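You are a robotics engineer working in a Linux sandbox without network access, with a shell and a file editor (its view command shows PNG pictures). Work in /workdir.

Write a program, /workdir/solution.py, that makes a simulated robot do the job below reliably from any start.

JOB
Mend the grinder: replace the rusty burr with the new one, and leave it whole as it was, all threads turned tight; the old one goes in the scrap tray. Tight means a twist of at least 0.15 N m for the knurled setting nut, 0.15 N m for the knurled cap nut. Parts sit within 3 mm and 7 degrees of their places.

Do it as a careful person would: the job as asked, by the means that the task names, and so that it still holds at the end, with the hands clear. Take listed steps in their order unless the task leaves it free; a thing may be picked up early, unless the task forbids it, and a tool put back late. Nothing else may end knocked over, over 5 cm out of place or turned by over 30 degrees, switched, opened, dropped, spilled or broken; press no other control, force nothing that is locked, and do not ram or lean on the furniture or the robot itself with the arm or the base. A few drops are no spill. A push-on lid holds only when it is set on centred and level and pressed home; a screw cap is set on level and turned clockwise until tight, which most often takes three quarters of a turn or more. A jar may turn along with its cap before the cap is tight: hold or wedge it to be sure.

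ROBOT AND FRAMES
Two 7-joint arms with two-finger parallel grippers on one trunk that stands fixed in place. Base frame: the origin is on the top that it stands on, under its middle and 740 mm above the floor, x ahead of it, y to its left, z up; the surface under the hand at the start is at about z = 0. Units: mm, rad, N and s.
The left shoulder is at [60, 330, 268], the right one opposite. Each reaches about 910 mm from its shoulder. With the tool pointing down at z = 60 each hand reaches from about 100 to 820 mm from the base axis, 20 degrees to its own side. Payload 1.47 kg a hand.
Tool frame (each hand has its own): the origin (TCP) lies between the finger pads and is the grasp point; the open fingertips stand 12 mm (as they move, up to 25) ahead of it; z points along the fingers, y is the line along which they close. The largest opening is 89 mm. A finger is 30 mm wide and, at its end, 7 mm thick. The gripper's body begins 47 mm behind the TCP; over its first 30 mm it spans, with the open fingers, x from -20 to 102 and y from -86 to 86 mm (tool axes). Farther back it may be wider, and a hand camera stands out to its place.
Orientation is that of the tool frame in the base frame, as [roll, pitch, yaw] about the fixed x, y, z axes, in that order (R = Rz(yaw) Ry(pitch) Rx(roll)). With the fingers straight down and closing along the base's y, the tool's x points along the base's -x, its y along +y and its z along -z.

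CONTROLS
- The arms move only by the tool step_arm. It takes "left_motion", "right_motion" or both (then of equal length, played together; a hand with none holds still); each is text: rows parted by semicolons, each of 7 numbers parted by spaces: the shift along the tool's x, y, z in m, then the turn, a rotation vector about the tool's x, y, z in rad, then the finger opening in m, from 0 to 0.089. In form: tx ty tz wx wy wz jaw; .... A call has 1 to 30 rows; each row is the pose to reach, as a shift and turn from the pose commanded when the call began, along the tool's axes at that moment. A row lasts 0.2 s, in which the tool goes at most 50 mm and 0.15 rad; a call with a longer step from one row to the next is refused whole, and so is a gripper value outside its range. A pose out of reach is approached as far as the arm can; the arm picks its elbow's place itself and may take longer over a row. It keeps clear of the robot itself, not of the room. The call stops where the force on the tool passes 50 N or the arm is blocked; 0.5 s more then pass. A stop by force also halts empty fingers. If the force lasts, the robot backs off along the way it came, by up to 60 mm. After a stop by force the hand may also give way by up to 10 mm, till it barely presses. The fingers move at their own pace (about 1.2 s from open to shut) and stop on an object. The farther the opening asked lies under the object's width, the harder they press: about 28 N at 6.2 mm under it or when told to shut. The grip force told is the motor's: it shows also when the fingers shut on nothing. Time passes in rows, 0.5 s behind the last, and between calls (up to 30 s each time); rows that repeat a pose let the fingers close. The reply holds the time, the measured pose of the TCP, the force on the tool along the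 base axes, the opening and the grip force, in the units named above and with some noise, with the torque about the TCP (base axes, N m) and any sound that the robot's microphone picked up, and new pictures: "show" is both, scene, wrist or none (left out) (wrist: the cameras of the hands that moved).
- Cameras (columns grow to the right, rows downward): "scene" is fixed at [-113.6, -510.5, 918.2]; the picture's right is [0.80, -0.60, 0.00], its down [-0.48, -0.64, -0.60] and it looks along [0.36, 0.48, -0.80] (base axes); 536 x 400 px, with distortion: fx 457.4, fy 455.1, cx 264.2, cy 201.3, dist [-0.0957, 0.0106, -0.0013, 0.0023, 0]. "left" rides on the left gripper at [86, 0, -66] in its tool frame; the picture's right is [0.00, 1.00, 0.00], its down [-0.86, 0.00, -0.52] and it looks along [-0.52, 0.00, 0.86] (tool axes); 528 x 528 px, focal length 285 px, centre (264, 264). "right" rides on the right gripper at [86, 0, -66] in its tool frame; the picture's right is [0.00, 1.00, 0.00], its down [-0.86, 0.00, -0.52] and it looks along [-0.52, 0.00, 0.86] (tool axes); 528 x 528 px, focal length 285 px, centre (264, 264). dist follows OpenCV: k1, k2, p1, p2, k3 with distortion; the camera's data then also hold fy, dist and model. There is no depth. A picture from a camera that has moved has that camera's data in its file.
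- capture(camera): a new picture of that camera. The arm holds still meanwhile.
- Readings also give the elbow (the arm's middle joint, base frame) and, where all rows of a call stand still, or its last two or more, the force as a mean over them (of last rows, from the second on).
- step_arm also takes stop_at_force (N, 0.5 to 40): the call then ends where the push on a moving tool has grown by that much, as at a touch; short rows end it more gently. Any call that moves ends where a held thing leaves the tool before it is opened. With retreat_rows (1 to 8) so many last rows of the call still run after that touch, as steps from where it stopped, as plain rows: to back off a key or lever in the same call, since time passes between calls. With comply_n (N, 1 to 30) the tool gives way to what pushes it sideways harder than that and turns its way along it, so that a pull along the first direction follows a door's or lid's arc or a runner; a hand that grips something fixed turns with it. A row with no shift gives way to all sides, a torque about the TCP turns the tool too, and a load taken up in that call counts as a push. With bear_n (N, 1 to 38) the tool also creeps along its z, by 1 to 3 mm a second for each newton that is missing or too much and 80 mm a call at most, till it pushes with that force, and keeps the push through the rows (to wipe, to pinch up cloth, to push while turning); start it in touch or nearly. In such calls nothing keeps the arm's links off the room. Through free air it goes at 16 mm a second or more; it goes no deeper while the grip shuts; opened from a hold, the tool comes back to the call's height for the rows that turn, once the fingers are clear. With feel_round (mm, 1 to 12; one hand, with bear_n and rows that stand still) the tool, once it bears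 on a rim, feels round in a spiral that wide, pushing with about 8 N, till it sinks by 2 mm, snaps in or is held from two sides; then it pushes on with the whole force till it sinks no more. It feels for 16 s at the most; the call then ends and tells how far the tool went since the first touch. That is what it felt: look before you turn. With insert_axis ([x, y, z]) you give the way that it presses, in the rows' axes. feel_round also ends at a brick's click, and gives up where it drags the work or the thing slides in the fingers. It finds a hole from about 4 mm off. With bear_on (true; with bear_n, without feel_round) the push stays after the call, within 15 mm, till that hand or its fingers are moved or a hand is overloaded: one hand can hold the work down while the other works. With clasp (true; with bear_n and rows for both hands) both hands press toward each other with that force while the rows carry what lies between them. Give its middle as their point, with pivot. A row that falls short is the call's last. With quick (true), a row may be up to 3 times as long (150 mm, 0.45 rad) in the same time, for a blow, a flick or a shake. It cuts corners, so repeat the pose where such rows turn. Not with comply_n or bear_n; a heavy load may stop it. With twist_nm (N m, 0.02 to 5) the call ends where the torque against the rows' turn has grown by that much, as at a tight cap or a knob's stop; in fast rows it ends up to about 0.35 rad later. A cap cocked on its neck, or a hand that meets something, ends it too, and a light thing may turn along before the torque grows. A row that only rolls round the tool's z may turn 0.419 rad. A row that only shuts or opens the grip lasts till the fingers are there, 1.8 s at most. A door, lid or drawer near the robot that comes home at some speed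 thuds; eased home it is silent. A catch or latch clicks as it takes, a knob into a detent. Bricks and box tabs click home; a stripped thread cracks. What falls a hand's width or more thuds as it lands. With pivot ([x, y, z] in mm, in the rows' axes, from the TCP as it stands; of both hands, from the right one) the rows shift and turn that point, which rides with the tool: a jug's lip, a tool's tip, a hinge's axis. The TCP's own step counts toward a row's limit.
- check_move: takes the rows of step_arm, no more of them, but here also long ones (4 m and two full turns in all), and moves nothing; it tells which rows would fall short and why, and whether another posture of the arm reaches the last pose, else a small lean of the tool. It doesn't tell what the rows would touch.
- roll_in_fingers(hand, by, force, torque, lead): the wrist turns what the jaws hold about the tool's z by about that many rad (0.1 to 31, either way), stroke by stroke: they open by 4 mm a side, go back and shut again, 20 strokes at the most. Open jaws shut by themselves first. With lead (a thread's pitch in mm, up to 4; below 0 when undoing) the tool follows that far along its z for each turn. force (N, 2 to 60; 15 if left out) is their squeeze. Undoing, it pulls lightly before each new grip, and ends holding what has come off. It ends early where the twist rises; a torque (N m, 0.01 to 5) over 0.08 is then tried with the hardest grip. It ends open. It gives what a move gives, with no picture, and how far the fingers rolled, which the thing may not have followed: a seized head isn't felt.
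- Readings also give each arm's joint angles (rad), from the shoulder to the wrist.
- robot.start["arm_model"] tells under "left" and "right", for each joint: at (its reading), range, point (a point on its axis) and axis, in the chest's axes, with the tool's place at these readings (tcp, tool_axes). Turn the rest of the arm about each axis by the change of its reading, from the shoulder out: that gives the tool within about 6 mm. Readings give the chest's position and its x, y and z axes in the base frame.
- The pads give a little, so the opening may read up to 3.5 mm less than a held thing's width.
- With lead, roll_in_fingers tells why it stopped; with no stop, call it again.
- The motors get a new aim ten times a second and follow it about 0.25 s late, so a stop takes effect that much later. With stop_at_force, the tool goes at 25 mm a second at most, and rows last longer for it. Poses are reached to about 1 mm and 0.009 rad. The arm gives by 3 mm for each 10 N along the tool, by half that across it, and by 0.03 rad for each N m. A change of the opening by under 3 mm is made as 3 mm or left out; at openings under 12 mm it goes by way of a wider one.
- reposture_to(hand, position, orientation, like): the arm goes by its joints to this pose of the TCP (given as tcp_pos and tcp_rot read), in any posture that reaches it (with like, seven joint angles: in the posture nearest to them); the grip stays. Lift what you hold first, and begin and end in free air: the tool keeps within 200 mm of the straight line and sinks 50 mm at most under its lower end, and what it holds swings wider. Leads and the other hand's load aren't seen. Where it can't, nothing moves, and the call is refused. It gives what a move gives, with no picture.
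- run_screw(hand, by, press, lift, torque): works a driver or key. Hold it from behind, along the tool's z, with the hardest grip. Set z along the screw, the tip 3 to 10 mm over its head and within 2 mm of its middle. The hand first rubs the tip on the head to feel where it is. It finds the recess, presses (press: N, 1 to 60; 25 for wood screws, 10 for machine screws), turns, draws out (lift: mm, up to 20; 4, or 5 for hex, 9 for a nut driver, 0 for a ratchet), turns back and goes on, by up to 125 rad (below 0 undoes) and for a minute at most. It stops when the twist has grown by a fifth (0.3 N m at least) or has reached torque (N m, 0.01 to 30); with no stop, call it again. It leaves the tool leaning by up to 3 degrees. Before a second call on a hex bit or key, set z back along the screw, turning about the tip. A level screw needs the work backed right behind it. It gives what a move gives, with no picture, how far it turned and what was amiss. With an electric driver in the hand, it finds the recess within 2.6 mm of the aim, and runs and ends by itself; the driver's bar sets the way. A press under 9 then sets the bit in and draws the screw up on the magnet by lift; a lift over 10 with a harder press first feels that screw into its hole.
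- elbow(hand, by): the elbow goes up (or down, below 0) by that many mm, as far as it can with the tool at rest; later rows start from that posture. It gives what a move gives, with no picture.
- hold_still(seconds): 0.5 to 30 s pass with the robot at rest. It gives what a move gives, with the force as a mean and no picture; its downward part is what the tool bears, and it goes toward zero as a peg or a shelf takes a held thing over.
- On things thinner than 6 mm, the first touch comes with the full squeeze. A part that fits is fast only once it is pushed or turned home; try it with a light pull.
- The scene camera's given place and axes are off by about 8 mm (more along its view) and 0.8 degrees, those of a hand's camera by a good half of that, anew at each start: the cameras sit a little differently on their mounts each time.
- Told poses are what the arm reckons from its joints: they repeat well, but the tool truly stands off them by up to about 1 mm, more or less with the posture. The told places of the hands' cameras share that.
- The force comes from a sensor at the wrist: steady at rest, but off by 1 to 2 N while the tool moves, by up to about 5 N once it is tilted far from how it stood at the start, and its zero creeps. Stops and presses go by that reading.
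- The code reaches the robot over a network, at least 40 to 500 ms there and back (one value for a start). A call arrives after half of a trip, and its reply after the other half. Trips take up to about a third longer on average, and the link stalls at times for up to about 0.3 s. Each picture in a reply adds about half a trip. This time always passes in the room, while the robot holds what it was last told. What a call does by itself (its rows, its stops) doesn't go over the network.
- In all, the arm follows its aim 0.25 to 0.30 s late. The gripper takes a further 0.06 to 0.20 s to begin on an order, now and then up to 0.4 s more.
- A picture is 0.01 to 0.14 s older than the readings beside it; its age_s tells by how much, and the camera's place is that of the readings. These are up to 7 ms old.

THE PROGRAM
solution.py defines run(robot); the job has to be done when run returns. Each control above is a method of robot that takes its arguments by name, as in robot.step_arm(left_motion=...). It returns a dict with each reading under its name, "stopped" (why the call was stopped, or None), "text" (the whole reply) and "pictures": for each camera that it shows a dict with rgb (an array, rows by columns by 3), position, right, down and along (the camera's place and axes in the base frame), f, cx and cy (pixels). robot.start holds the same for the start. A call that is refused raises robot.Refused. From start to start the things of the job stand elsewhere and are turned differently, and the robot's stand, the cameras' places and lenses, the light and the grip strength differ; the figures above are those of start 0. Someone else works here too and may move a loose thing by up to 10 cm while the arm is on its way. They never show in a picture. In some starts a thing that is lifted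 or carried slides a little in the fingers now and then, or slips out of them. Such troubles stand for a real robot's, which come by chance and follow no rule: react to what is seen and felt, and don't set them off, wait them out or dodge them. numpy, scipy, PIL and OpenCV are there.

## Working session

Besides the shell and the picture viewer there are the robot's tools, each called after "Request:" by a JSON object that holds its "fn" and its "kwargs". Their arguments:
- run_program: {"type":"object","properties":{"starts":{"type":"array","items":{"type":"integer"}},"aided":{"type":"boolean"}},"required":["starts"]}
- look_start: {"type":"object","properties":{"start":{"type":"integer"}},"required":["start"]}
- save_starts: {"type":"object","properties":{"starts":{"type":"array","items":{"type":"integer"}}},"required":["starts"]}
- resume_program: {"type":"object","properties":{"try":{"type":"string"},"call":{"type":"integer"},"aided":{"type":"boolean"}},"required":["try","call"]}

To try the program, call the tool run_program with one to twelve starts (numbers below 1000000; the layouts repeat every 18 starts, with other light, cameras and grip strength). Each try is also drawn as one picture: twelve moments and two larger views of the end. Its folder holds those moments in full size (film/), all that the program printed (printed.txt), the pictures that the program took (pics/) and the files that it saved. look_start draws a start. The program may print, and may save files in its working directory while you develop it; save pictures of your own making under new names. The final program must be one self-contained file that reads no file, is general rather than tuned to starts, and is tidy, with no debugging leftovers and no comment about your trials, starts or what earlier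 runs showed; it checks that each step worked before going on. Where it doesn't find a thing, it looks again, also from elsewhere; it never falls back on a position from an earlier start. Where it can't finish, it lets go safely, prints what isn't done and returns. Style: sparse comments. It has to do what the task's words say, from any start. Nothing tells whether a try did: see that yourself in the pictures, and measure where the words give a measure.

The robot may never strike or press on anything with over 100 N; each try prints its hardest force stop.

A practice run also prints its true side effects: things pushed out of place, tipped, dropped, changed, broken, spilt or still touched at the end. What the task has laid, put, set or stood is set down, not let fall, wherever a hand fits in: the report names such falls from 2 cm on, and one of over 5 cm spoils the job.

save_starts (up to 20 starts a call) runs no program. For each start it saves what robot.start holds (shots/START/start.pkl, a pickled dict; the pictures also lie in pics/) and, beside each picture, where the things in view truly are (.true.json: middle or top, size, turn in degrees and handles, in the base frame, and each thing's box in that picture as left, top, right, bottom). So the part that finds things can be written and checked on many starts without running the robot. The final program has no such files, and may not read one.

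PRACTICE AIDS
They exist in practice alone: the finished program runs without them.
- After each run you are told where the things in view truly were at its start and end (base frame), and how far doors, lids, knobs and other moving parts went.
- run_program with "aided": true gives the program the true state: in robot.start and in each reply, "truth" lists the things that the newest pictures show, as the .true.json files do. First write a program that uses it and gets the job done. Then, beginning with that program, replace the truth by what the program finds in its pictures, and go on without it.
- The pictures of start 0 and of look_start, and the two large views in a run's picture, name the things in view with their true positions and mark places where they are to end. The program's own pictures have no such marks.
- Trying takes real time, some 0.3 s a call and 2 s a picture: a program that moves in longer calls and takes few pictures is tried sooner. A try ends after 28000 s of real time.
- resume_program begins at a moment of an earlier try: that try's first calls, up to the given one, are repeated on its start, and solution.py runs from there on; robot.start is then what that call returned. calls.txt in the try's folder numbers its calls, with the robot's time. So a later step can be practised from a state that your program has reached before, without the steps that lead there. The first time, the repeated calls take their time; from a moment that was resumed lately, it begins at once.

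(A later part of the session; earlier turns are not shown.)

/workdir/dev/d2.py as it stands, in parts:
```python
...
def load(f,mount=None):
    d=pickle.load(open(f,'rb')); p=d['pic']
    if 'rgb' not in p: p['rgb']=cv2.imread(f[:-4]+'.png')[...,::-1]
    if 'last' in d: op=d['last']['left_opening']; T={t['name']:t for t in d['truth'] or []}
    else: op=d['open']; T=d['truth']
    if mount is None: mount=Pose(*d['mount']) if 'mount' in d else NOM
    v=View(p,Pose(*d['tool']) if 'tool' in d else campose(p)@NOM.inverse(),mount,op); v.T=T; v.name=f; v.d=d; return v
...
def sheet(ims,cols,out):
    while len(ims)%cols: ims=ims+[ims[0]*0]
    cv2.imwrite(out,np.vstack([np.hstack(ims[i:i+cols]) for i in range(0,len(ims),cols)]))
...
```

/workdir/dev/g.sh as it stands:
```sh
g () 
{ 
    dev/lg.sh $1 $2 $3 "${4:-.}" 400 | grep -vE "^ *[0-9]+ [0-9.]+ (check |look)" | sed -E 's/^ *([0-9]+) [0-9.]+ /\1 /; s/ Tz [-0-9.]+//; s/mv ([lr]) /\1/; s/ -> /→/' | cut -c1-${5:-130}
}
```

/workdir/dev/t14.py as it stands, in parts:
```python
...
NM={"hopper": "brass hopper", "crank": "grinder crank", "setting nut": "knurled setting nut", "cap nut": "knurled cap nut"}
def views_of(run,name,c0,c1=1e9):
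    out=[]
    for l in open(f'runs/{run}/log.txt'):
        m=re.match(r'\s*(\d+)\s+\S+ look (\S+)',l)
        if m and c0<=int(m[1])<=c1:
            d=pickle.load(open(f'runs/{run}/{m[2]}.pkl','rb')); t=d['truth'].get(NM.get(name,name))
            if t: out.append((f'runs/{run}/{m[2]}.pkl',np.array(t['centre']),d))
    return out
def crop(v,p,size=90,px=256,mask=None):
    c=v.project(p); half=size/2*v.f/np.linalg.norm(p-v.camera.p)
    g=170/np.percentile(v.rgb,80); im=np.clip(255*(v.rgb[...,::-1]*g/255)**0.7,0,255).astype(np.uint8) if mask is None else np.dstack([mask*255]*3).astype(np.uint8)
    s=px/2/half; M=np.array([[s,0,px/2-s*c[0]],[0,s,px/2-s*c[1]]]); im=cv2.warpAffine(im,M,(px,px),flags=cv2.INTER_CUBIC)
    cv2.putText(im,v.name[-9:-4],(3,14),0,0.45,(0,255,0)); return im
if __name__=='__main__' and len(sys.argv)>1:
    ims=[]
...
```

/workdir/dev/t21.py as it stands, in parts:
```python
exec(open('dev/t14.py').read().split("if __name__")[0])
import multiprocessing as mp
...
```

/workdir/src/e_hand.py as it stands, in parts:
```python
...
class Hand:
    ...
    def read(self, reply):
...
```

```bash
cd /workdir; python3 dev/drops.py 026 | cut -c1-140; for s in 0 1 2 3 4 5 6 7; do echo "-- $s"; grep -h '!!' runs/026_start$s/log.txt | cut -c13-100 | sed 's/^ *//' | sort | uniq -c | sort -rn | head -5; done
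```

```text
start0
  c66 cap (232,14) t0 z0 63s LIP
  c259 new (261,-377) t0 z6 63s LIP
  c309 space (275,-8) t0 z0 66s LIP
  c375 setti (194,-128) t136 z87 812s Liiiiiiiiiiiiiiiiiiiiiiiiiiiiiiiiii!N DIG
start1
  c89 crank (121,-136) t163 z-23 2484s LIP LIP LIP LIP!o Liiiiiiiiiiiiiiiiiiiiii!m LIP LIP LIP LIP!o LIPP LIP LIP LI!oP LIP LIP 
  c1373 space (399,12) t90 z-4 150s LIU LIP
  c1549 hoppe (458,208) t0 z0 111s LIP
  c1602 setti (456,48) t0 z0 224s LiIPP
  c2154 crank (268,-14) t163 z-23 138s LIP!oO
  c2238 cap (102,37) t180 z0 955s LIP!oP!oP!oPP!oP!oP!oP!oPP!oP!oP!oP!o!o
start2
  c64 cap (303,-1) t0 z0 55s LIP
  c158 setti (147,51) t0 z0 66s LIP
  c360 hoppe (352,-118) t0 z0 104s LIP
  c409 setti (160,-27) t0 z0 259s LiiIU!c LIPP
  c636 crank (299,-214) t0 z0 116s LIPP
  c704 cap (281,105) t90 z-4 398s LIU!m LIU LIP!cP LIP
start3
  c85 crank (387,-346) t159 z-22 615s LiiiiiiiIP!rP!rP!rP!rP!rP!rP!rP!rP!rP!rP!r!o
start4
  c167 setti (200,82) t0 z156 654s Liiiiiiiiiiiiiiiiiiiiiiiiiiiiiiiii!N DIG
start5
  c236 space (299,58) t0 z0 135s LIP!l LIP
  c319 rusty (254,298) t0 z0 62s LIP
  c433 setti (167,39) t90 z0 489s LiiiiIU LIP!oP!l LIP!oPP!r!r!r!r!r!r!r!r!o!r!r!r
start6
  c70 cap (274,-97) t90 z0 401s LIU LiiIU LIU LIU!o LIU LIP
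  c292 crank (382,-61) t73 z-6 160s Liiiiii!r L!r L!r L!r L!r L!r L!r L!r L!r L!r L!r!o!r!r!r
start7
  c71 cap (204,26) t0 z0 243s LIP!l!r LIP!l LIP
  c325 rusty (272,199) t103 z-13 193s LIU LIU LIP
  c569 crank (394,-87) t73 z-6 236s LiiiIU LIP
  c789 cap (232,57) t0 z130 189s LiiiIU!rU!rU!rU!rU!rU!rU!rU!rU!rU!rU!r!o
-- 0
      4 !! the right arm fell short
      4 !! dropped
      3 !! the setting nut was not found
      3 !! the left arm fell short
      1 !! the left hand does not reach there
-- 1
     11 !! the cap nut did not go over the shaft
     10 !! the crank could not be taken
      6 !! dropped
      1 !! the right hand met something on its way down
      1 !! the right arm stopped in row 5 (right hand): the force on the tool passed its limit a
-- 2
      6 !! dropped
      1 !! the new burr has left the right hand
      1 !! the left hand met something on its way down
      1 !! the fingers did not close on the setting nut
      1 !! the fingers did not close on the cap nut
-- 3
      6 !! the right hand does not reach there
      5 !! the left hand does not reach there
      1 !! dropped
      1 !! Not done: take off the crank, take off the setting nut, take off the hopper, take off
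-- 4
     12 !! the fingers did not close on the hopper
      1 !! the setting nut was not found
      1 !! the cap nut has left the left hand
      1 !! dropped
      1 !! Not done: take off the hopper, take off the setting nut, take off the spacer sleeve, 
-- 5
     10 !! the right arm fell short
      3 !! dropped
      2 !! the thread of the setting nut did not catch
      2 !! the setting nut has left the left hand
      1 !! the spacer sleeve has left the left hand
-- 6
     13 !! the left arm fell short
      2 !! dropped
      1 !! the left hand does not reach there
      1 !! the cap nut could not be taken
      1 !! Not done: take off the crank, take off the setting nut, take off the hopper, take off
-- 7
      6 !! the left hand does not reach there
      5 !! the right hand does not reach there
      4 !! dropped
      1 !! the left arm fell short
      1 !! the cap nut has left the right hand
```

```bash
cd /workdir; cat dev/lg.sh; q() { awk -v a=$2 -v b=$3 '$1>=a && $1<=b' runs/$1/log.txt | grep -E "${4:-.}" | grep -vE "^ *[0-9]+ +[0-9.]+ (check |look)" | sed -E 's/^ *([0-9]+) +[0-9.]+ +/\1 /; s/ Tz [-0-9.]+//; s/mv ([lr]) /\1/; s/ -> /→/; s/ +/ /g' | cut -c1-${5:-150}; }; declare -f q >> dev/g.sh; grep -n "fell short" runs/026_start6/log.txt | head -2; grep -n "fell short" runs/026_start5/log.txt | head -1
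```

```text
#!/bin/bash
# lg.sh run from to [grep-pattern] : compact log
awk -v a=$2 -v b=$3 '$1>=a && $1<=b' /workdir/runs/$1/log.txt | grep -v " search " | grep -E "${4:-.}" | sed -E 's/q\[([^ ]+ ){6}([^ ]+)\]/q7 \2/; s/ +/ /g; s/stopped in row ([0-9]+) \(\w+ hand\):/@\1/; s/the commanded pose is now.*//; s/\[ /[/g; s/\.0([],])/\1/g; s/, /,/g' | cut -c1-${5:-170}
676: 554  691.7 !! the left arm fell short
685: 559  696.2 !! the left arm fell short
1094: 794 1412.7 !! the right arm fell short
```

```bash
cd /workdir; source dev/g.sh; q 026_start6 546 566 | head -24; echo; q 026_start5 786 800 | head -24
```

```text
549 !! the left hand does not reach there
549 == back_off 
550 l1 [0. 0. 0.] 0.00→[-34.4, -53.6, 254.7] q[1.37 -0.29 0.40 2.24 0.12 1.18 -0.10] F [ 0.4 -0.1 0.1] o 88.4 
550 == take_off crank
550 == locate crank
551 elbow left [1.374, -0.29, 0.396, 2.238, 0.119, 1.175, -0.101] 
552 l1 [0. 0. 0.] 0.00→[-34.4, -53.6, 254.7] q[1.37 -0.29 0.40 2.24 0.12 1.18 -0.10] F [ 0.4 -0.1 0.1] o 88.4 
553 l5 [0. 0. 0.] -1.81→[-34.5, -53.6, 254.6] q[1.36 -0.29 0.41 2.24 0.12 1.18 -0.04] F [ 0.8 -0.4 0.3] o 88.4 
554 l20 [-493.4 -223. -118.2] -1.42→[-32.3, -50.6, 255.9] q[1.40 -0.30 0.37 2.25 0.11 1.18 -0.02] F [ 0.5 -0.2 0. ] o 88.4 
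554 !! the left arm fell short
554 == back_off 
555 l1 [0. 0. 0.] 0.00→[-32.5, -50.8, 256.0] q[1.40 -0.30 0.37 2.24 0.11 1.18 -0.02] F [ 0.5 -0.2 0. ] o 88.4 
555 == take_off crank
555 == locate crank
556 elbow left [1.401, -0.298, 0.367, 2.246, 0.113, 1.18, -0.023] 
557 l1 [0. 0. 0.] 0.00→[-32.5, -50.8, 256.0] q[1.40 -0.30 0.37 2.25 0.11 1.18 -0.02] F [ 0.6 -0.2 0. ] o 88.4 
558 l5 [0. 0. 0.] -1.74→[-32.5, -50.7, 256.0] q[1.40 -0.30 0.37 2.25 0.11 1.18 -0.01] F [ 0.7 -0.4 0.1] o 88.4 
559 l20 [-507.2 -222.4 -125.7] -1.50→[-31.7, -50.0, 255.7] q[1.40 -0.30 0.37 2.25 0.12 1.18 -0.01] F [ 0.7 -0.4 0.1] o 88.4 
559 !! the left arm fell short
559 == back_off 
560 l1 [0. 0. 0.] 0.00→[-31.8, -50.1, 255.7] q[1.40 -0.30 0.37 2.25 0.12 1.18 -0.01] F [ 0.6 -0.4 0. ] o 88.4 
560 == take_off crank
560 == locate crank
561 elbow left [1.4, -0.302, 0.368, 2.248, 0.115, 1.18, -0.009] 

792 !! the right hand does not reach there
792 == back_off 
793 r20 [ 71.7 0.5 -68.7] 0.00→[177.0, 89.2, 105.0] q[3.06 0.31 -1.62 2.58 2.65 0.25 -2.35] F [-0.5 0.4 1.1] o 49.3 
794 r20 [ 69.7 0.6 -67.5] 0.00→[177.4, 89.6, 106.2] q[3.06 0.27 -1.64 2.57 2.69 0.23 -2.43] F [-0.4 0.3 1.2] o 49.3 
794 !! the right arm fell short
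794 == back_off 
795 r20 [ 71.7 0.7 -69.5] 0.00→[177.4, 91.3, 107.4] q[3.06 0.27 -1.63 2.56 2.69 0.23 -2.42] F [-0.6 0.1 1.3] o 49.3 
796 r20 [ 71. 0.6 -68.9] 0.00→[177.7, 90.9, 108.5] q[3.07 0.27 -1.64 2.56 2.68 0.22 -2.42] F [-0.5 0.3 1.2] o 49.3 
796 !! the right arm fell short
796 == back_off 
797 r20 [ 70.4 0.6 -68.3] 0.00→[178.3, 92.0, 109.5] q[3.07 0.27 -1.65 2.56 2.68 0.22 -2.42] F [-0.6 -0.1 1.1] o 49.3 
798 r20 [ 69.9 0.6 -67.7] 0.00→[178.3, 93.6, 110.6] q[3.06 0.27 -1.64 2.55 2.68 0.21 -2.42] F [-0.7 0.2 1.4] o 49.3 
798 !! the right arm fell short
798 == back_off 
799 r20 [ 69.3 0.7 -67.2] 0.00→[179.6, 93.9, 111.7] q[3.06 0.26 -1.65 2.55 2.67 0.21 -2.42] F [-0.4 0.2 1.4] o 49.3 
800 r20 [ 71.4 0.7 -69.2] 0.00→[179.2, 94.7, 112.7] q[3.07 0.25 -1.66 2.54 2.69 0.20 -2.45] F [-0.6 0.1 1.2] o 49.3 
800 !! the right arm fell short
800 == back_off 
```

```bash
cd /workdir; source dev/g.sh; q 026_start2 704 800 "==|!!|inspect|weigh|roomiest|parking|spot" 150 | head -50
```

```text
704 !! dropped
704 == back_off 
706 == put_on cap nut
706 == locate cap nut
707 roomiest left n7 [ 178.2 -140.6 234. ] tw 0.0 lean -0.0
712 roomiest left n7 [ 177.2 -140.5 234. ] tw 0.0 lean -0.0
714 weigh 0.72 [276. 94. 0.] t90 | 0.61 [280. 102. 0.] t1 | 0.55 [278. 94. -0.] t178
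714 == inspect cap nut
715 roomiest left n68 [276.2 94. 90.2] tw -0.0 lean -0.0
720 roomiest left n68 [276.2 94. 90.2] tw 1.5 lean -0.0
726 weigh 0.76 [280. 105. -0.] t90 | 0.45 [279. 106. 0.] t172 | 0.41 [276. 104. -0.] t4
726 inspect cap nut True [272.4 110.9 12.7] y-46.2 t89.9 mid [280.3 104.9 -0.4] TRUE[[281.0, 105.0] y-127.0 t90 z[-4.0, 30.0]]
726 == stand_up cap nut
727 roomiest left n52 [287.8 99.2 30.9] tw 0.1 lean 0.6
734 !! the left hand met something on its way down
734 == back_off 
736 == put_on cap nut
736 == locate cap nut
737 roomiest left n7 [272.4 110.9 234. ] tw 0.0 lean -0.0
739 weigh 0.80 [280. 105. -0.] t91 | 0.60 [279. 106. -0.] t1 | 0.48 [424. 328. -0.] t90
739 == inspect cap nut
740 roomiest left n68 [280.4 105.1 90. ] tw -0.0 lean -0.0
744 roomiest left n68 [280.4 105.1 90. ] tw 1.5 lean -0.0
750 weigh 0.73 [281. 105. -0.] t89 | 0.53 [276. 108. -1.] t21 | 0.44 [278. 107. -1.] t177
750 inspect cap nut True [272.6 110.9 13. ] y49.1 t89.5 mid [280.7 104.9 -0. ] TRUE[[281.0, 105.0] y-127.0 t90 z[-4.0, 30.0]]
750 == stand_up cap nut
751 roomiest left n54 [288. 99.5 30.9] tw 0.2 lean 0.6
761 roomiest left n400 [281.1 -6.1 19.6] tw -1.2 lean -0.9
761 parking cap nut [281.1 -6.1 19.6] tw -1.2 crowd 4
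769 == locate cap nut
770 roomiest left n7 [270.7 -20.3 234. ] tw 0.0 lean -0.0
772 weigh 0.89 [270. -20. -0.] t1 | 0.72 [273. -24. -0.] t90 | 0.68 [271. -22. -0.] t179
772 == inspect cap nut
773 roomiest left n68 [270. -19.6 89.9] tw -0.3 lean -0.0
777 roomiest left n68 [270. -19.6 89.9] tw 1.2 lean -0.0
783 weigh 0.90 [270. -20. -0.] t0 | 0.55 [272. -25. -2.] t79 | 0.44 [270. -23. -1.] t178
783 inspect cap nut True [269.8 -19.5 0. ] y-0.0 t0.0 mid [269.8 -19.5 0. ] TRUE[[270.0, -20.0] y-148.0 t0 z[0.0, 20.0]]
783 == pick_up cap nut
784 roomiest left n126 [269.8 -19.5 27.3] tw 1.0 lean -0.0
786 spot cap nut True [269.6 -19.5 0. ] y-0.0 t0.0 TRUE[[270.0, -20.0] y-148.0 t0 z[0.0, 20.0]]
789 !! the fingers did not close on the cap nut
789 == back_off 
792 == put_on cap nut
792 == pick_up cap nut
793 roomiest left n126 [269.6 -19.5 27.3] tw 1.0 lean -0.0
796 spot cap nut False [269.6 -19.5 0. ] y-0.0 t0.0 TRUE[[194.0, 21.0] y-151.0 t0 z[0.0, 20.0]]
796 == locate cap nut
797 roomiest left n7 [269.6 -19.5 234. ] tw 0.0 lean -0.0
799 weigh 0.92 [194. 21. 0.] t1 | 0.92 [194. 21. 0.] t1 | 0.88 [199. 16. -0.] t90
799 == inspect cap nut
```

View /workdir/runs/026_start2/film.png

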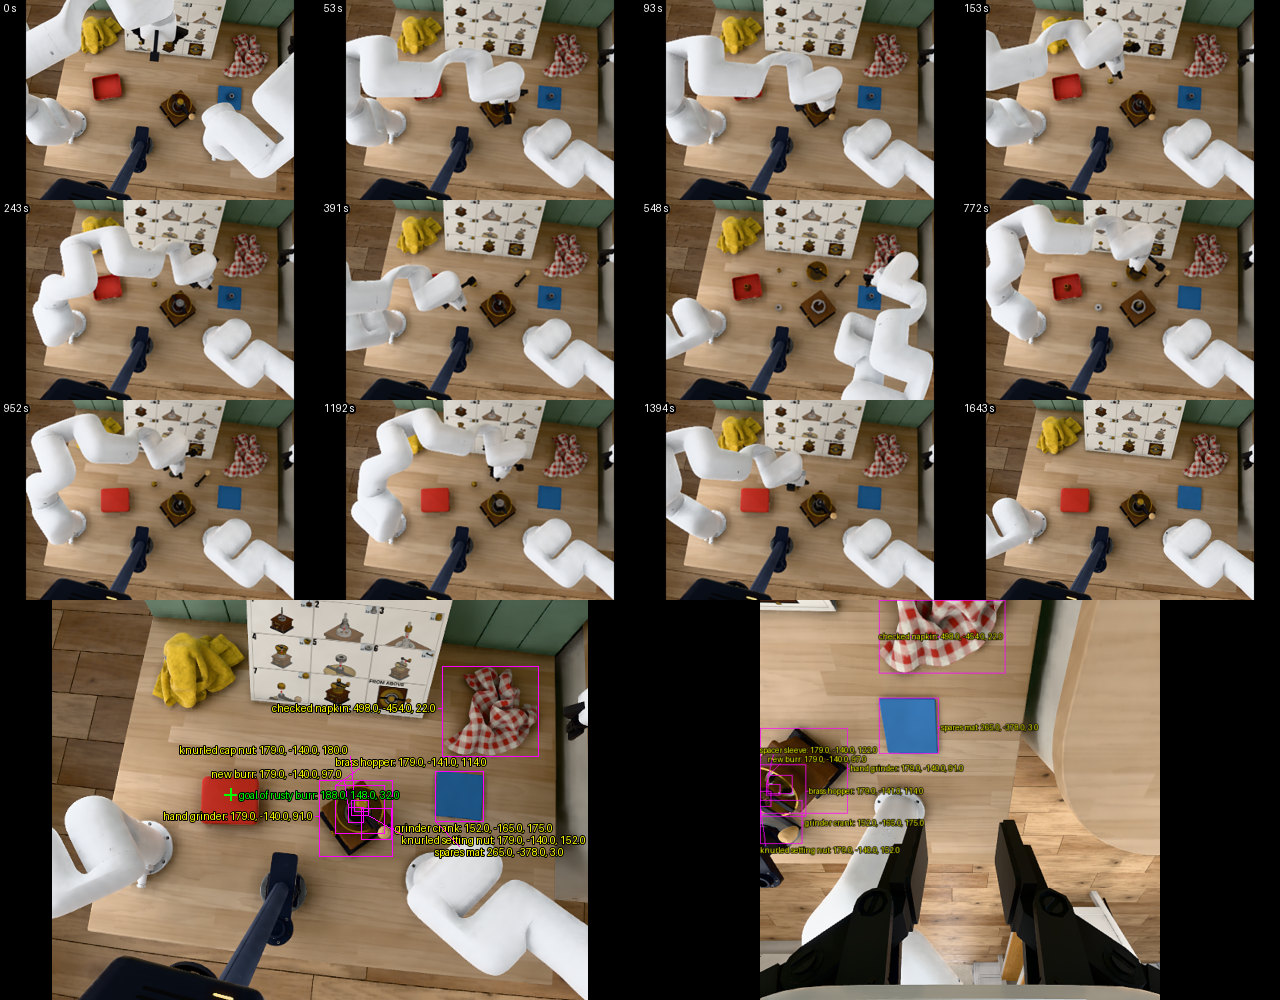

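```bash
cd /workdir; source dev/g.sh; q 026_start2 409 480 "== (st|sw|pi)|!!|inspect .*(True|False)|weigh|roomiest.*n[0-9]{2} .*lean -?[01].[1-9]" 170 | head -20; q 026_start2 409 480 "mv" 150 | tail -22 | head -14
```

```text
409 !! dropped
417 weigh 0.51 [-50. -28. -0.] t88 | 0.42 [36. 28. -0.] t91 | 0.40 [187. 188. -0.] t93
477 inspect setting nut False [ 178.3 -140.6 0. ] y0.0 t0.0 mid [ 178.3 -140.6 0. ] TRUE[[160.0, -27.0] y-118.0 t0 z[0.0, 11.0]]
409 l11 [ 151.2 96.6 -191.1] 0.12→[178.2, -140.7, 233.2] q[0.73 0.06 0.61 1.97 -0.04 1.12 0.28] F [-0.3 0.4 0.4] o 40.3 
410 l3 [0. 0. 0.] 0.00→[178.5, -140.4, 233.2] q[0.73 0.06 0.61 1.97 -0.04 1.12 0.28] F [-0.3 0.2 0.5] o 50.4 
411 l1 [0. 0. 0.] 0.00→[178.5, -140.4, 233.2] q[0.73 0.06 0.61 1.97 -0.04 1.12 0.28] F [-0.3 0.2 0.5] o 50.4 
413 l3 [-0.4 -0.1 -0.7] 0.25→[178.4, -140.2, 234.2] q[0.72 0.06 0.62 1.97 -0.03 1.13 0.03] F [-0.2 -0.2 0.4] o 88.8 
416 l2 [0.8 0.2 0. ] 0.00→[178.3, -140.2, 234.1] q[0.72 0.06 0.62 1.97 -0.03 1.13 0.03] F [-0.3 -0.3 0.3] o 88.8 
```

```bash
cd /workdir; source dev/g.sh; q 026_start2 417 530 "== (st|sw|pi)|!!|inspect .*(True|False)|weigh|roomiest" 150 | head -24;  awk '$1>=417 && $1<=476' runs/026_start2/log.txt | grep -c check; q 026_start2 476 520 "mv" 150 | tail -9
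```

```text
417 weigh 0.51 [-50. -28. -0.] t88 | 0.42 [36. 28. -0.] t91 | 0.40 [187. 188. -0.] t93
477 inspect setting nut False [ 178.3 -140.6 0. ] y0.0 t0.0 mid [ 178.3 -140.6 0. ] TRUE[[160.0, -27.0] y-118.0 t0 z[0.0, 11.0]]
481 roomiest left n68 [ 35.9 28. 171. ] tw -0.6 lean -0.0
509 roomiest left n68 [ 35.9 28. 171. ] tw -0.6 lean -0.0
511 weigh 0.10 [21. 11. 6.] t87 | -0.05 [14. 19. 6.] t10
511 inspect setting nut False [ 178.3 -140.6 0. ] y0.0 t0.0 mid [ 178.3 -140.6 0. ] TRUE[[160.0, -27.0] y-118.0 t0 z[0.0, 11.0]]
512 roomiest left n68 [187.3 188.4 230.9] tw -0.0 lean -0.0
518 roomiest left n68 [187.3 188.4 230.9] tw -1.5 lean -0.0
523 weigh 0.38 [192. 175. 6.] t92 | -0.79 [211. 185. 1.] t9
523 inspect setting nut True [186.7 173.9 21.9] y174.3 t92.1 mid [192.1 175. 5.5] TRUE[[160.0, -27.0] y-118.0 t0 z[0.0, 11.0]]
523 == stand_up setting nut
524 roomiest left n68 [193.5 167.9 38.7] tw -0.5 lean 0.4
530 !! the fingers did not close on the setting nut
59
482 l13 [-198.1 97.1 1.6] 0.93→[36.0, 27.9, 232.6] q[1.09 -0.67 0.47 2.55 0.31 1.22 -0.89] F [ 0. -0.4 0.3] o 88.8 
483 l14 [-0. 0. 61.5] 0.00→[35.9, 28.1, 171.1] q[1.10 -0.59 0.53 2.68 0.34 1.02 -0.89] F [ 0. -0.2 0.4] o 88.8 
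510 l2 [ 0. -0. 0.] 0.00→[35.9, 28.1, 171.3] q[1.10 -0.59 0.53 2.68 0.34 1.02 -0.89] F [-0.1 -0.2 0.4] o 88.8 
513 l2 [ 0. 0. -61.5] 0.00→[35.8, 28.2, 232.4] q[1.09 -0.67 0.47 2.55 0.31 1.22 -0.89] F [0. 0.2 0.1] o 88.8 
514 l4 [0. 0. 0.] -1.41→[35.7, 28.1, 232.7] q[0.94 -0.72 0.59 2.54 0.40 1.26 -0.29] F [-0.1 0.5 0.3] o 88.8 
515 l8 [-159.8 -152.2 -0. ] -0.73→[187.0, 188.4, 232.9] q[0.60 -1.11 0.17 2.80 0.15 1.45 -0.18] F [-0.3 0. 0.2] o 88.8 
516 l2 [ 0. -0.1 1.7] 0.00→[187.3, 187.8, 231.8] q[0.60 -1.11 0.18 2.80 0.15 1.44 -0.18] F [-0.2 0. 0.2] o 88.8 
519 l1 [ 0. -0. -1.5] 0.00→[187.1, 187.9, 232.8] q[0.60 -1.11 0.18 2.80 0.15 1.45 -0.18] F [-0.2 0. 0. ] o 88.8 
520 l4 [0. 0. 0.] 1.50→[187.4, 188.2, 232.8] q[1.05 -1.11 -0.15 2.80 -0.14 1.44 -1.34] F [ 0. -0.1 0.1] o 88.8 
```

```bash
cd /workdir; source dev/g.sh; q 026_start1 2154 2290 "!!|inspect .*(True|False)|weigh|on_grinder|check_hold|note_yaw" 150 | head -22; echo; q 026_start5 433 795 "!!|inspect .*True|check_hold|== stand_up|roomiest.*lean -?[01].[1-9]|spot" 150 | head -30
```

```text
2154 !! dropped
2159 weigh 0.61 [305. 2. -2.] t2 | 0.49 [242. -33. 2.] t77 | 0.48 [-62. -73. -1.] t69
2171 weigh 0.47 [305. 2. -1.] t3 | 0.22 [303. 3. -2.] t63 | 0.22 [304. 1. -1.] t77
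2171 inspect crank True [304.8 2.1 0. ] y-147.8 t0.0 mid [304.8 2.1 0. ] TRUE[[268.0, -14.0] y-153.0 t163 z[-23.0, 40.0]]
2184 check_hold crank True hold [-1.2 0. 27. ] 0.55 world [305.2 126.9 206.3] y-117.0 t7.7 TRUE[[288.0, 95.0] y-119.0 t164 z[184.0, 245.0]]
2192 on_grinder crank 159.0 TRUE[[287.0, 98.0] y-121.0 t173 z[127.0, 174.0]]
2192 note_yaw crank -120.6 TRUE[[287.0, 98.0] y-121.0 t173 z[127.0, 174.0]]
2192 !! the crank is not turned as it was
2197 on_grinder crank 160.0 TRUE[[287.0, 98.0] y-121.0 t173 z[127.0, 174.0]]
2197 note_yaw crank -120.5 TRUE[[287.0, 98.0] y-121.0 t173 z[127.0, 174.0]]
2203 check_hold crank True hold [-2.3 0.2 27.3] 0.58 world [304.3 126.2 206.3] y-116.3 t3.5 TRUE[[290.0, 97.0] y-117.0 t173 z[175.0, 222.0]]
2220 on_grinder crank 159.5 TRUE[[290.0, 97.0] y-116.0 t172 z[125.0, 173.0]]
2220 note_yaw crank -115.8 TRUE[[290.0, 97.0] y-116.0 t172 z[125.0, 173.0]]
2238 !! dropped
2243 weigh 0.77 [100. 39. 0.] t1 | 0.77 [100. 39. 0.] t1 | 0.75 [102. 37. -0.] t179
2255 weigh 0.56 [102. 37. 7.] t1 | 0.47 [105. 36. 1.] t84 | 0.28 [107. 34. 9.] t178
2255 inspect cap nut True [102. 37.4 6. ] y0.3 t0.0 mid [102. 37.4 6. ] TRUE[[102.0, 37.0] y-58.0 t180 z[0.0, 20.0]]
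2267 check_hold cap nut True hold [ 1.2 0. 24.1] 0.76 world [306.3 128.4 209.8] y70.8 t1.7 TRUE[[309.0, 131.0] y13.0 t180 z[207.0, 227.0]]

433 !! dropped
599 inspect setting nut True [171.7 38.7 14.8] y-164.4 t85.2 mid [166.3 37.6 -1.1] TRUE[[167.0, 39.0] y-81.0 t90 z[0.0, 32.0]]
599 == stand_up setting nut
600 roomiest left n64 [161.1 36.6 32.5] tw -1.7 lean 0.3
632 inspect setting nut True [131.7 -19.9 0. ] y-0.1 t0.0 mid [131.7 -19.9 0. ] 
639 spot setting nut True [132. -20.3 0. ] y0.0 t0.0 
646 check_hold setting nut True hold [ 0.2 0.1 26.6] 0.82 world [353.4 157.5 205.7] y18.9 t0.5 TRUE[[353.0, 157.0] y-167.0 t180 z[205.0, 216.0]]
653 !! the thread of the setting nut did not catch
661 check_hold setting nut True hold [ 0.4 0.2 31. ] 0.84 world [390.2 339.7 36.7] y79.6 t0.1 TRUE[[389.0, 339.0] y-104.0 t180 z[36.0, 48.0]]
667 spot setting nut True [389.9 339.9 0. ] y0.0 t0.0 TRUE[[389.0, 340.0] y-104.0 t180 z[0.0, 11.0]]
670 spot setting nut True [389.8 339.9 0. ] y0.0 t0.0 TRUE[[389.0, 340.0] y-104.0 t180 z[0.0, 11.0]]
676 !! the setting nut has left the left hand
691 inspect setting nut True [389.2 362.4 0. ] y-2.7 t0.0 mid [389.2 362.4 0. ] TRUE[[388.0, 362.0] y-105.0 t180 z[0.0, 11.0]]
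698 spot setting nut True [389.5 362.3 0. ] y0.0 t0.0 TRUE[[388.0, 362.0] y-105.0 t180 z[0.0, 11.0]]
707 check_hold setting nut True hold [ 0.1 0.2 26.8] 0.62 world [353.7 156.3 206.1] y106.8 t0.3 TRUE[[353.0, 156.0] y1.0 t180 z[206.0, 217.0]]
714 !! the thread of the setting nut did not catch
722 check_hold setting nut True hold [ 0.4 0.1 26.8] 0.87 world [389.9 340.1 41.8] y10.3 t3.2 TRUE[[389.0, 340.0] y-96.0 t176 z[41.0, 54.0]]
728 spot setting nut True [389.8 340.1 0. ] y0.0 t0.0 
743 roomiest right n126 [378.2 332. 30.6] tw -0.5 lean -0.6
747 spot setting nut True [386.8 340.2 0. ] y0.0 t0.0 
752 roomiest right n400 [186.3 126.9 30.8] tw 0.0 lean -0.6
756 check_hold setting nut False hold [-7.3 -0.1 32.1] 0.71 world [191.4 137.1 41.2] y38.0 t15.5 TRUE[[192.0, 140.0] y-57.0 t178 z[42.0, 54.0]]
762 spot setting nut True [190.8 138.5 0. ] y-0.0 t0.0 
792 !! the right hand does not reach there
794 !! the right arm fell short
```

```bash
cd /workdir; grep -l "setting nut.*t1[78][0-9] z\[1[45]" runs/0*/log.txt; cat > /tmp/p.py <<'P'
exec(open('dev/t14.py').read().split("if __name__")[0])
ims=[]
for run,name,c0,c1,size,k in (('026_start5','setting nut',660,700,50,3),('026_start5','setting nut',100,160,50,1),('026_start2','setting nut',158,200,50,2),('026_start1','cap nut',2243,2262,50,3),('026_start2','cap nut',772,790,50,3),('026_start1','crank',2154,2180,130,3),('026_start0','setting nut',375,9000,70,3)):
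    vs=views_of(run,name,c0,c1)
    if run=='026_start0': vs=[x for x in vs if not any(n=='hopper' for n,_ in x[2]['fitted'])]
    for f,p,d in sorted(vs,key=lambda x:np.linalg.norm(x[2]['tool'][0]-x[1])+1000*bool(x[2]['part']))[:k]:
        v=load(f); c=crop(v,p,size); cv2.putText(c,'t%d'%d['truth'][NM[name]]['tilt'],(3,250),0,0.6,(0,0,255),2); ims.append(c)
sheet(ims,6,'v/a.png')
P
python3 /tmp/p.py
```

```text
(no output)
```

View /workdir/v/a.png

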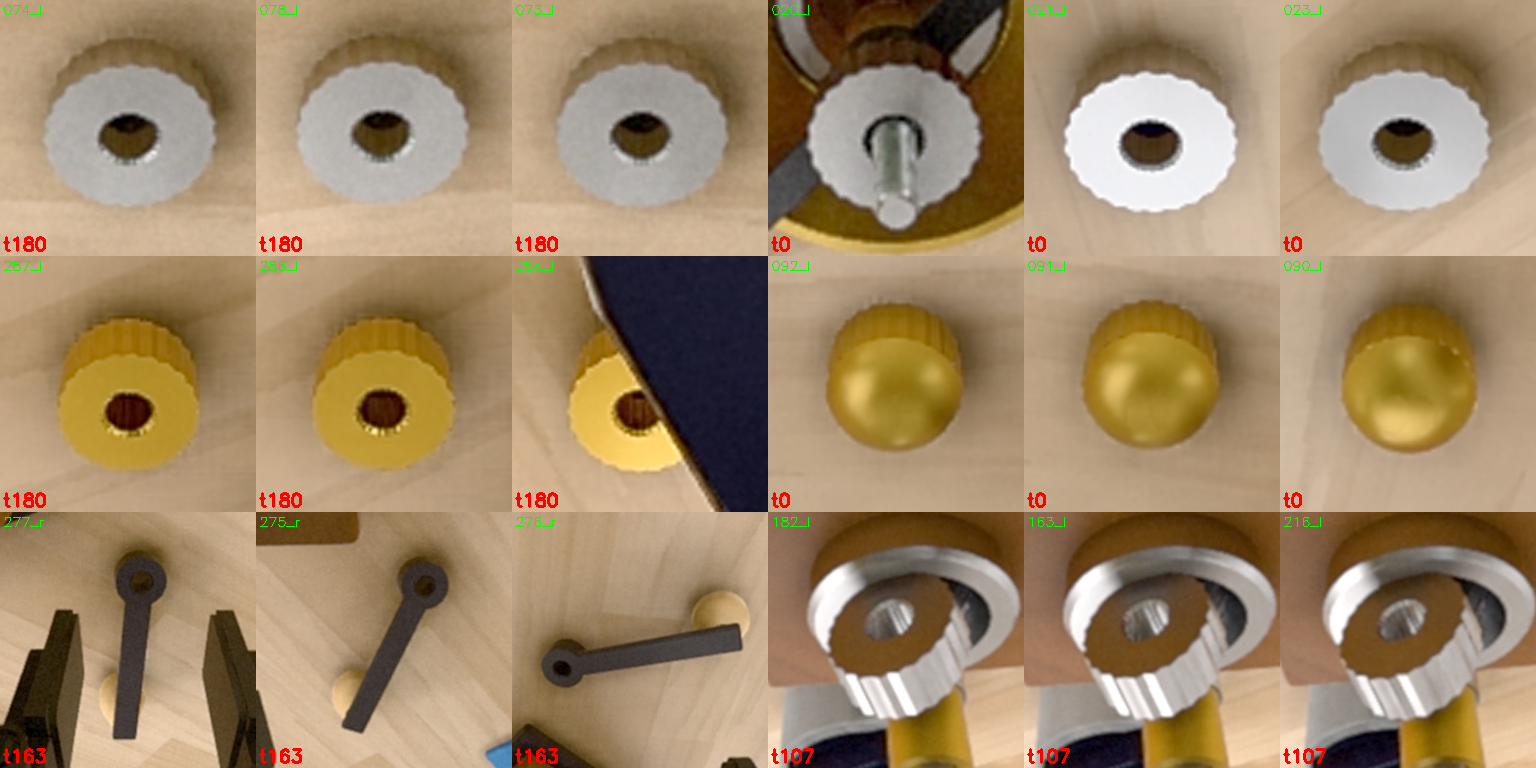

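```bash
cd /workdir; source dev/g.sh; q 026_start5 646 653 "mv|==" 150 | sed -E 's/q\[[^]]*\]//'; q 026_start5 707 714 "mv|==" 150 | sed -E 's/q\[[^]]*\]//' | tail -7; echo; grep -n "== screw_on setting" runs/021_start30/log.txt | head -1; awk '/== slip_on setting/{f=1} f&&/ mv |==/{print; n++} n>12{exit}' runs/021_start30/log.txt | sed -E 's/q\[[^]]*\]//; s/ +/ /g' | cut -c1-140 | tail -8;  grep -h "sleeve.*t180 z\[11" runs/0*/log.txt | head -3 | cut -c1-150
```

```text
647 l8 [0. 0. 0.] -3.27→[353.3, 156.3, 232.3]  F [-0.5 0.3 -0.1] o 31.2 
648 l4 [-0.6 -0.1 20.9] -0.00→[353.3, 156.5, 211.2]  F [-0.3 0.2 -0.3] o 31.2 
649 l12 [-0. -0. 35.] 0.00→[353.4, 156.2, 182.4]  F [-1. 0.6 0.6] o 31.2 stopped in row 12 (left hand): touch
649 == screw_on setting nut
650 l22 [-0. 0.2 1.3] 5.37→[353.2, 156.5, 181.7]  F [-0.8 0.2 -0.2] o 31.2 
651 l4 [-0. 0. -1.2] 0.00→[353.2, 156.6, 182.0]  F [-0.6 0.3 -0.1] o 31.2 
652 l4 [-0. 0. -1.2] 0.00→[353.3, 156.5, 183.9]  F [-0.5 0.3 -0.2] o 31.2 
653 l4 [-0. 0. -1.2] 0.00→[353.1, 156.6, 184.7]  F [-0.5 0.2 -0.2] o 31.2 
653 == back_off 
710 l12 [-0. 0. 35.] 0.00→[353.7, 156.0, 182.7]  F [-0.3 0.2 -0.2] o 31.7 stopped in row 12 (left hand): touch
710 == screw_on setting nut
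711 l23 [-0.1 0.1 1.3] 5.53→[353.1, 156.3, 181.9]  F [-1.3 0.8 -0.8] o 31.7 
712 l4 [-0. 0. -1.2] 0.00→[353.4, 156.3, 182.5]  F [-0.3 0.2 -0.4] o 31.7 
713 l4 [-0. 0. -1.2] 0.00→[353.5, 156.1, 184.4]  F [-0.6 0.2 -0.4] o 31.7 
714 l4 [-0. 0. -1.2] 0.00→[353.5, 156.3, 185.3]  F [-0.7 0.3 -0.3] o 31.7 
714 == back_off 

455: 320  722.2 == screw_on setting nut
 320 722.2 == screw_on setting nut
 321 727.8 mv l 22 [-0.3 -0.1 1.3] 5.33 -> [203.5, 31.8, 181.2] F [ 0.3 0.4 -0.8] Tz 0.01 o 31.6 
 322 729.4 mv l 4 [-0. -0. -1.2] 0.00 -> [203.5, 31.7, 181.2] F [-1. 1.9 -1.8] Tz -0.03 o 31.6 
 323 731.0 mv l 4 [-0. -0. -1.2] 0.00 -> [203.5, 31.8, 181.2] F [ 1.2 -1.1 -6.2] Tz -0.02 o 31.6 
 324 736.0 mv l 19 [-0.3 0.1 2.4] -5.18 -> [204.0, 31.3, 181.6] F [ 0.6 -0.2 -0.7] Tz -0.02 o 41.0 
 325 737.9 mv l 3 [0. 0. 0.] 0.00 -> [203.6, 31.3, 181.6] F [-0.6 -0.1 -0.4] Tz -0.02 o 32.0 
 326 742.9 mv l 21 [0. 0. 1.2] 5.20 -> [203.8, 31.6, 180.3] F [-0.1 0. -0.8] Tz -0.03 o 32.0 
 327 748.1 mv l 19 [-0.1 -0.1 -0. ] -5.20 -> [203.7, 31.2, 180.1] F [ 0.5 -0.2 -0.6] Tz -0.02 o 41.0 
 570  944.8 on_grinder spacer sleeve 113.0 TRUE[[226.0, -205.0] y134.0 t180 z[114.0, 130.0]]
 364  656.1 on_grinder spacer sleeve 113.0 TRUE[[179.0, -140.0] y11.0 t180 z[114.0, 130.0]]
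 419  850.4 on_grinder spacer sleeve 113.5 TRUE[[200.0, 81.0] y156.0 t180 z[114.0, 130.0]]
```

```bash
cd /workdir; cat > /tmp/p.py <<'P'
exec(open('dev/t14.py').read().split("if __name__")[0])
ims=[]; allv={0:[],90:[],180:[]}
for d in ['020_start20','020_start2','020_start22','026_start1','020_start16','020_start9']:
    for f,p,dd in views_of(d,'spacer sleeve',0):
        t=dd['truth']['spacer sleeve']['tilt']
        if t in allv and not dd['part'] and p[2]<20: allv[t].append((np.linalg.norm(dd['tool'][0]-p),f,p))
for t,L in allv.items():
    for _,f,p in sorted(L,key=lambda x:x[0])[:8:2]:
        c=crop(load(f),p,36); cv2.putText(c,'t%d'%t,(3,250),0,0.6,(0,0,255),2); ims.append(c)
for run,name,c0 in (('026_start3','crank',85),('026_start7','cap nut',789),('026_start6','crank',292)):
    for f,p,d in sorted(views_of(run,name,c0),key=lambda x:np.linalg.norm(x[2]['tool'][0]-x[1]))[:2]:
        ims.append(crop(load(f),p,200))
sheet(ims,6,'v/a.png')
P
python3 /tmp/p.py; grep -h "reposture_to" runs/026_start*/log.txt | awk '{print $4,$5,$6,$7,$12,$13,$14,$15,$16}' | sed -E 's/([0-9]\.[0-9])[0-9]*/\1/g' | sort | uniq -c | sort -rn | head -12
```

```text
     30 right [0.8, -1.0, -0.6,     
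     26 left [-1.4, 0.0, 2.5,     
     23 left [0.8, -1.0, -0.6,     
     21 left [0.9, -1.0, -0.6,     
     19 right [-1.4, 0.0, 2.5,     
     18 right [0.9, -1.0, -0.6,     
      5 left [-1.3, 0.0, 2.4,     
      4 left [-1.5, 0.0, 2.6,     
      4 left [-1.2, 0.0, 2.3,     
      3 right [-1.5, 0.0, 2.6,     
      3 right [-1.4, -0.0, 2.5,     
      2 right [0.9, -1.1, -0.6,     
```

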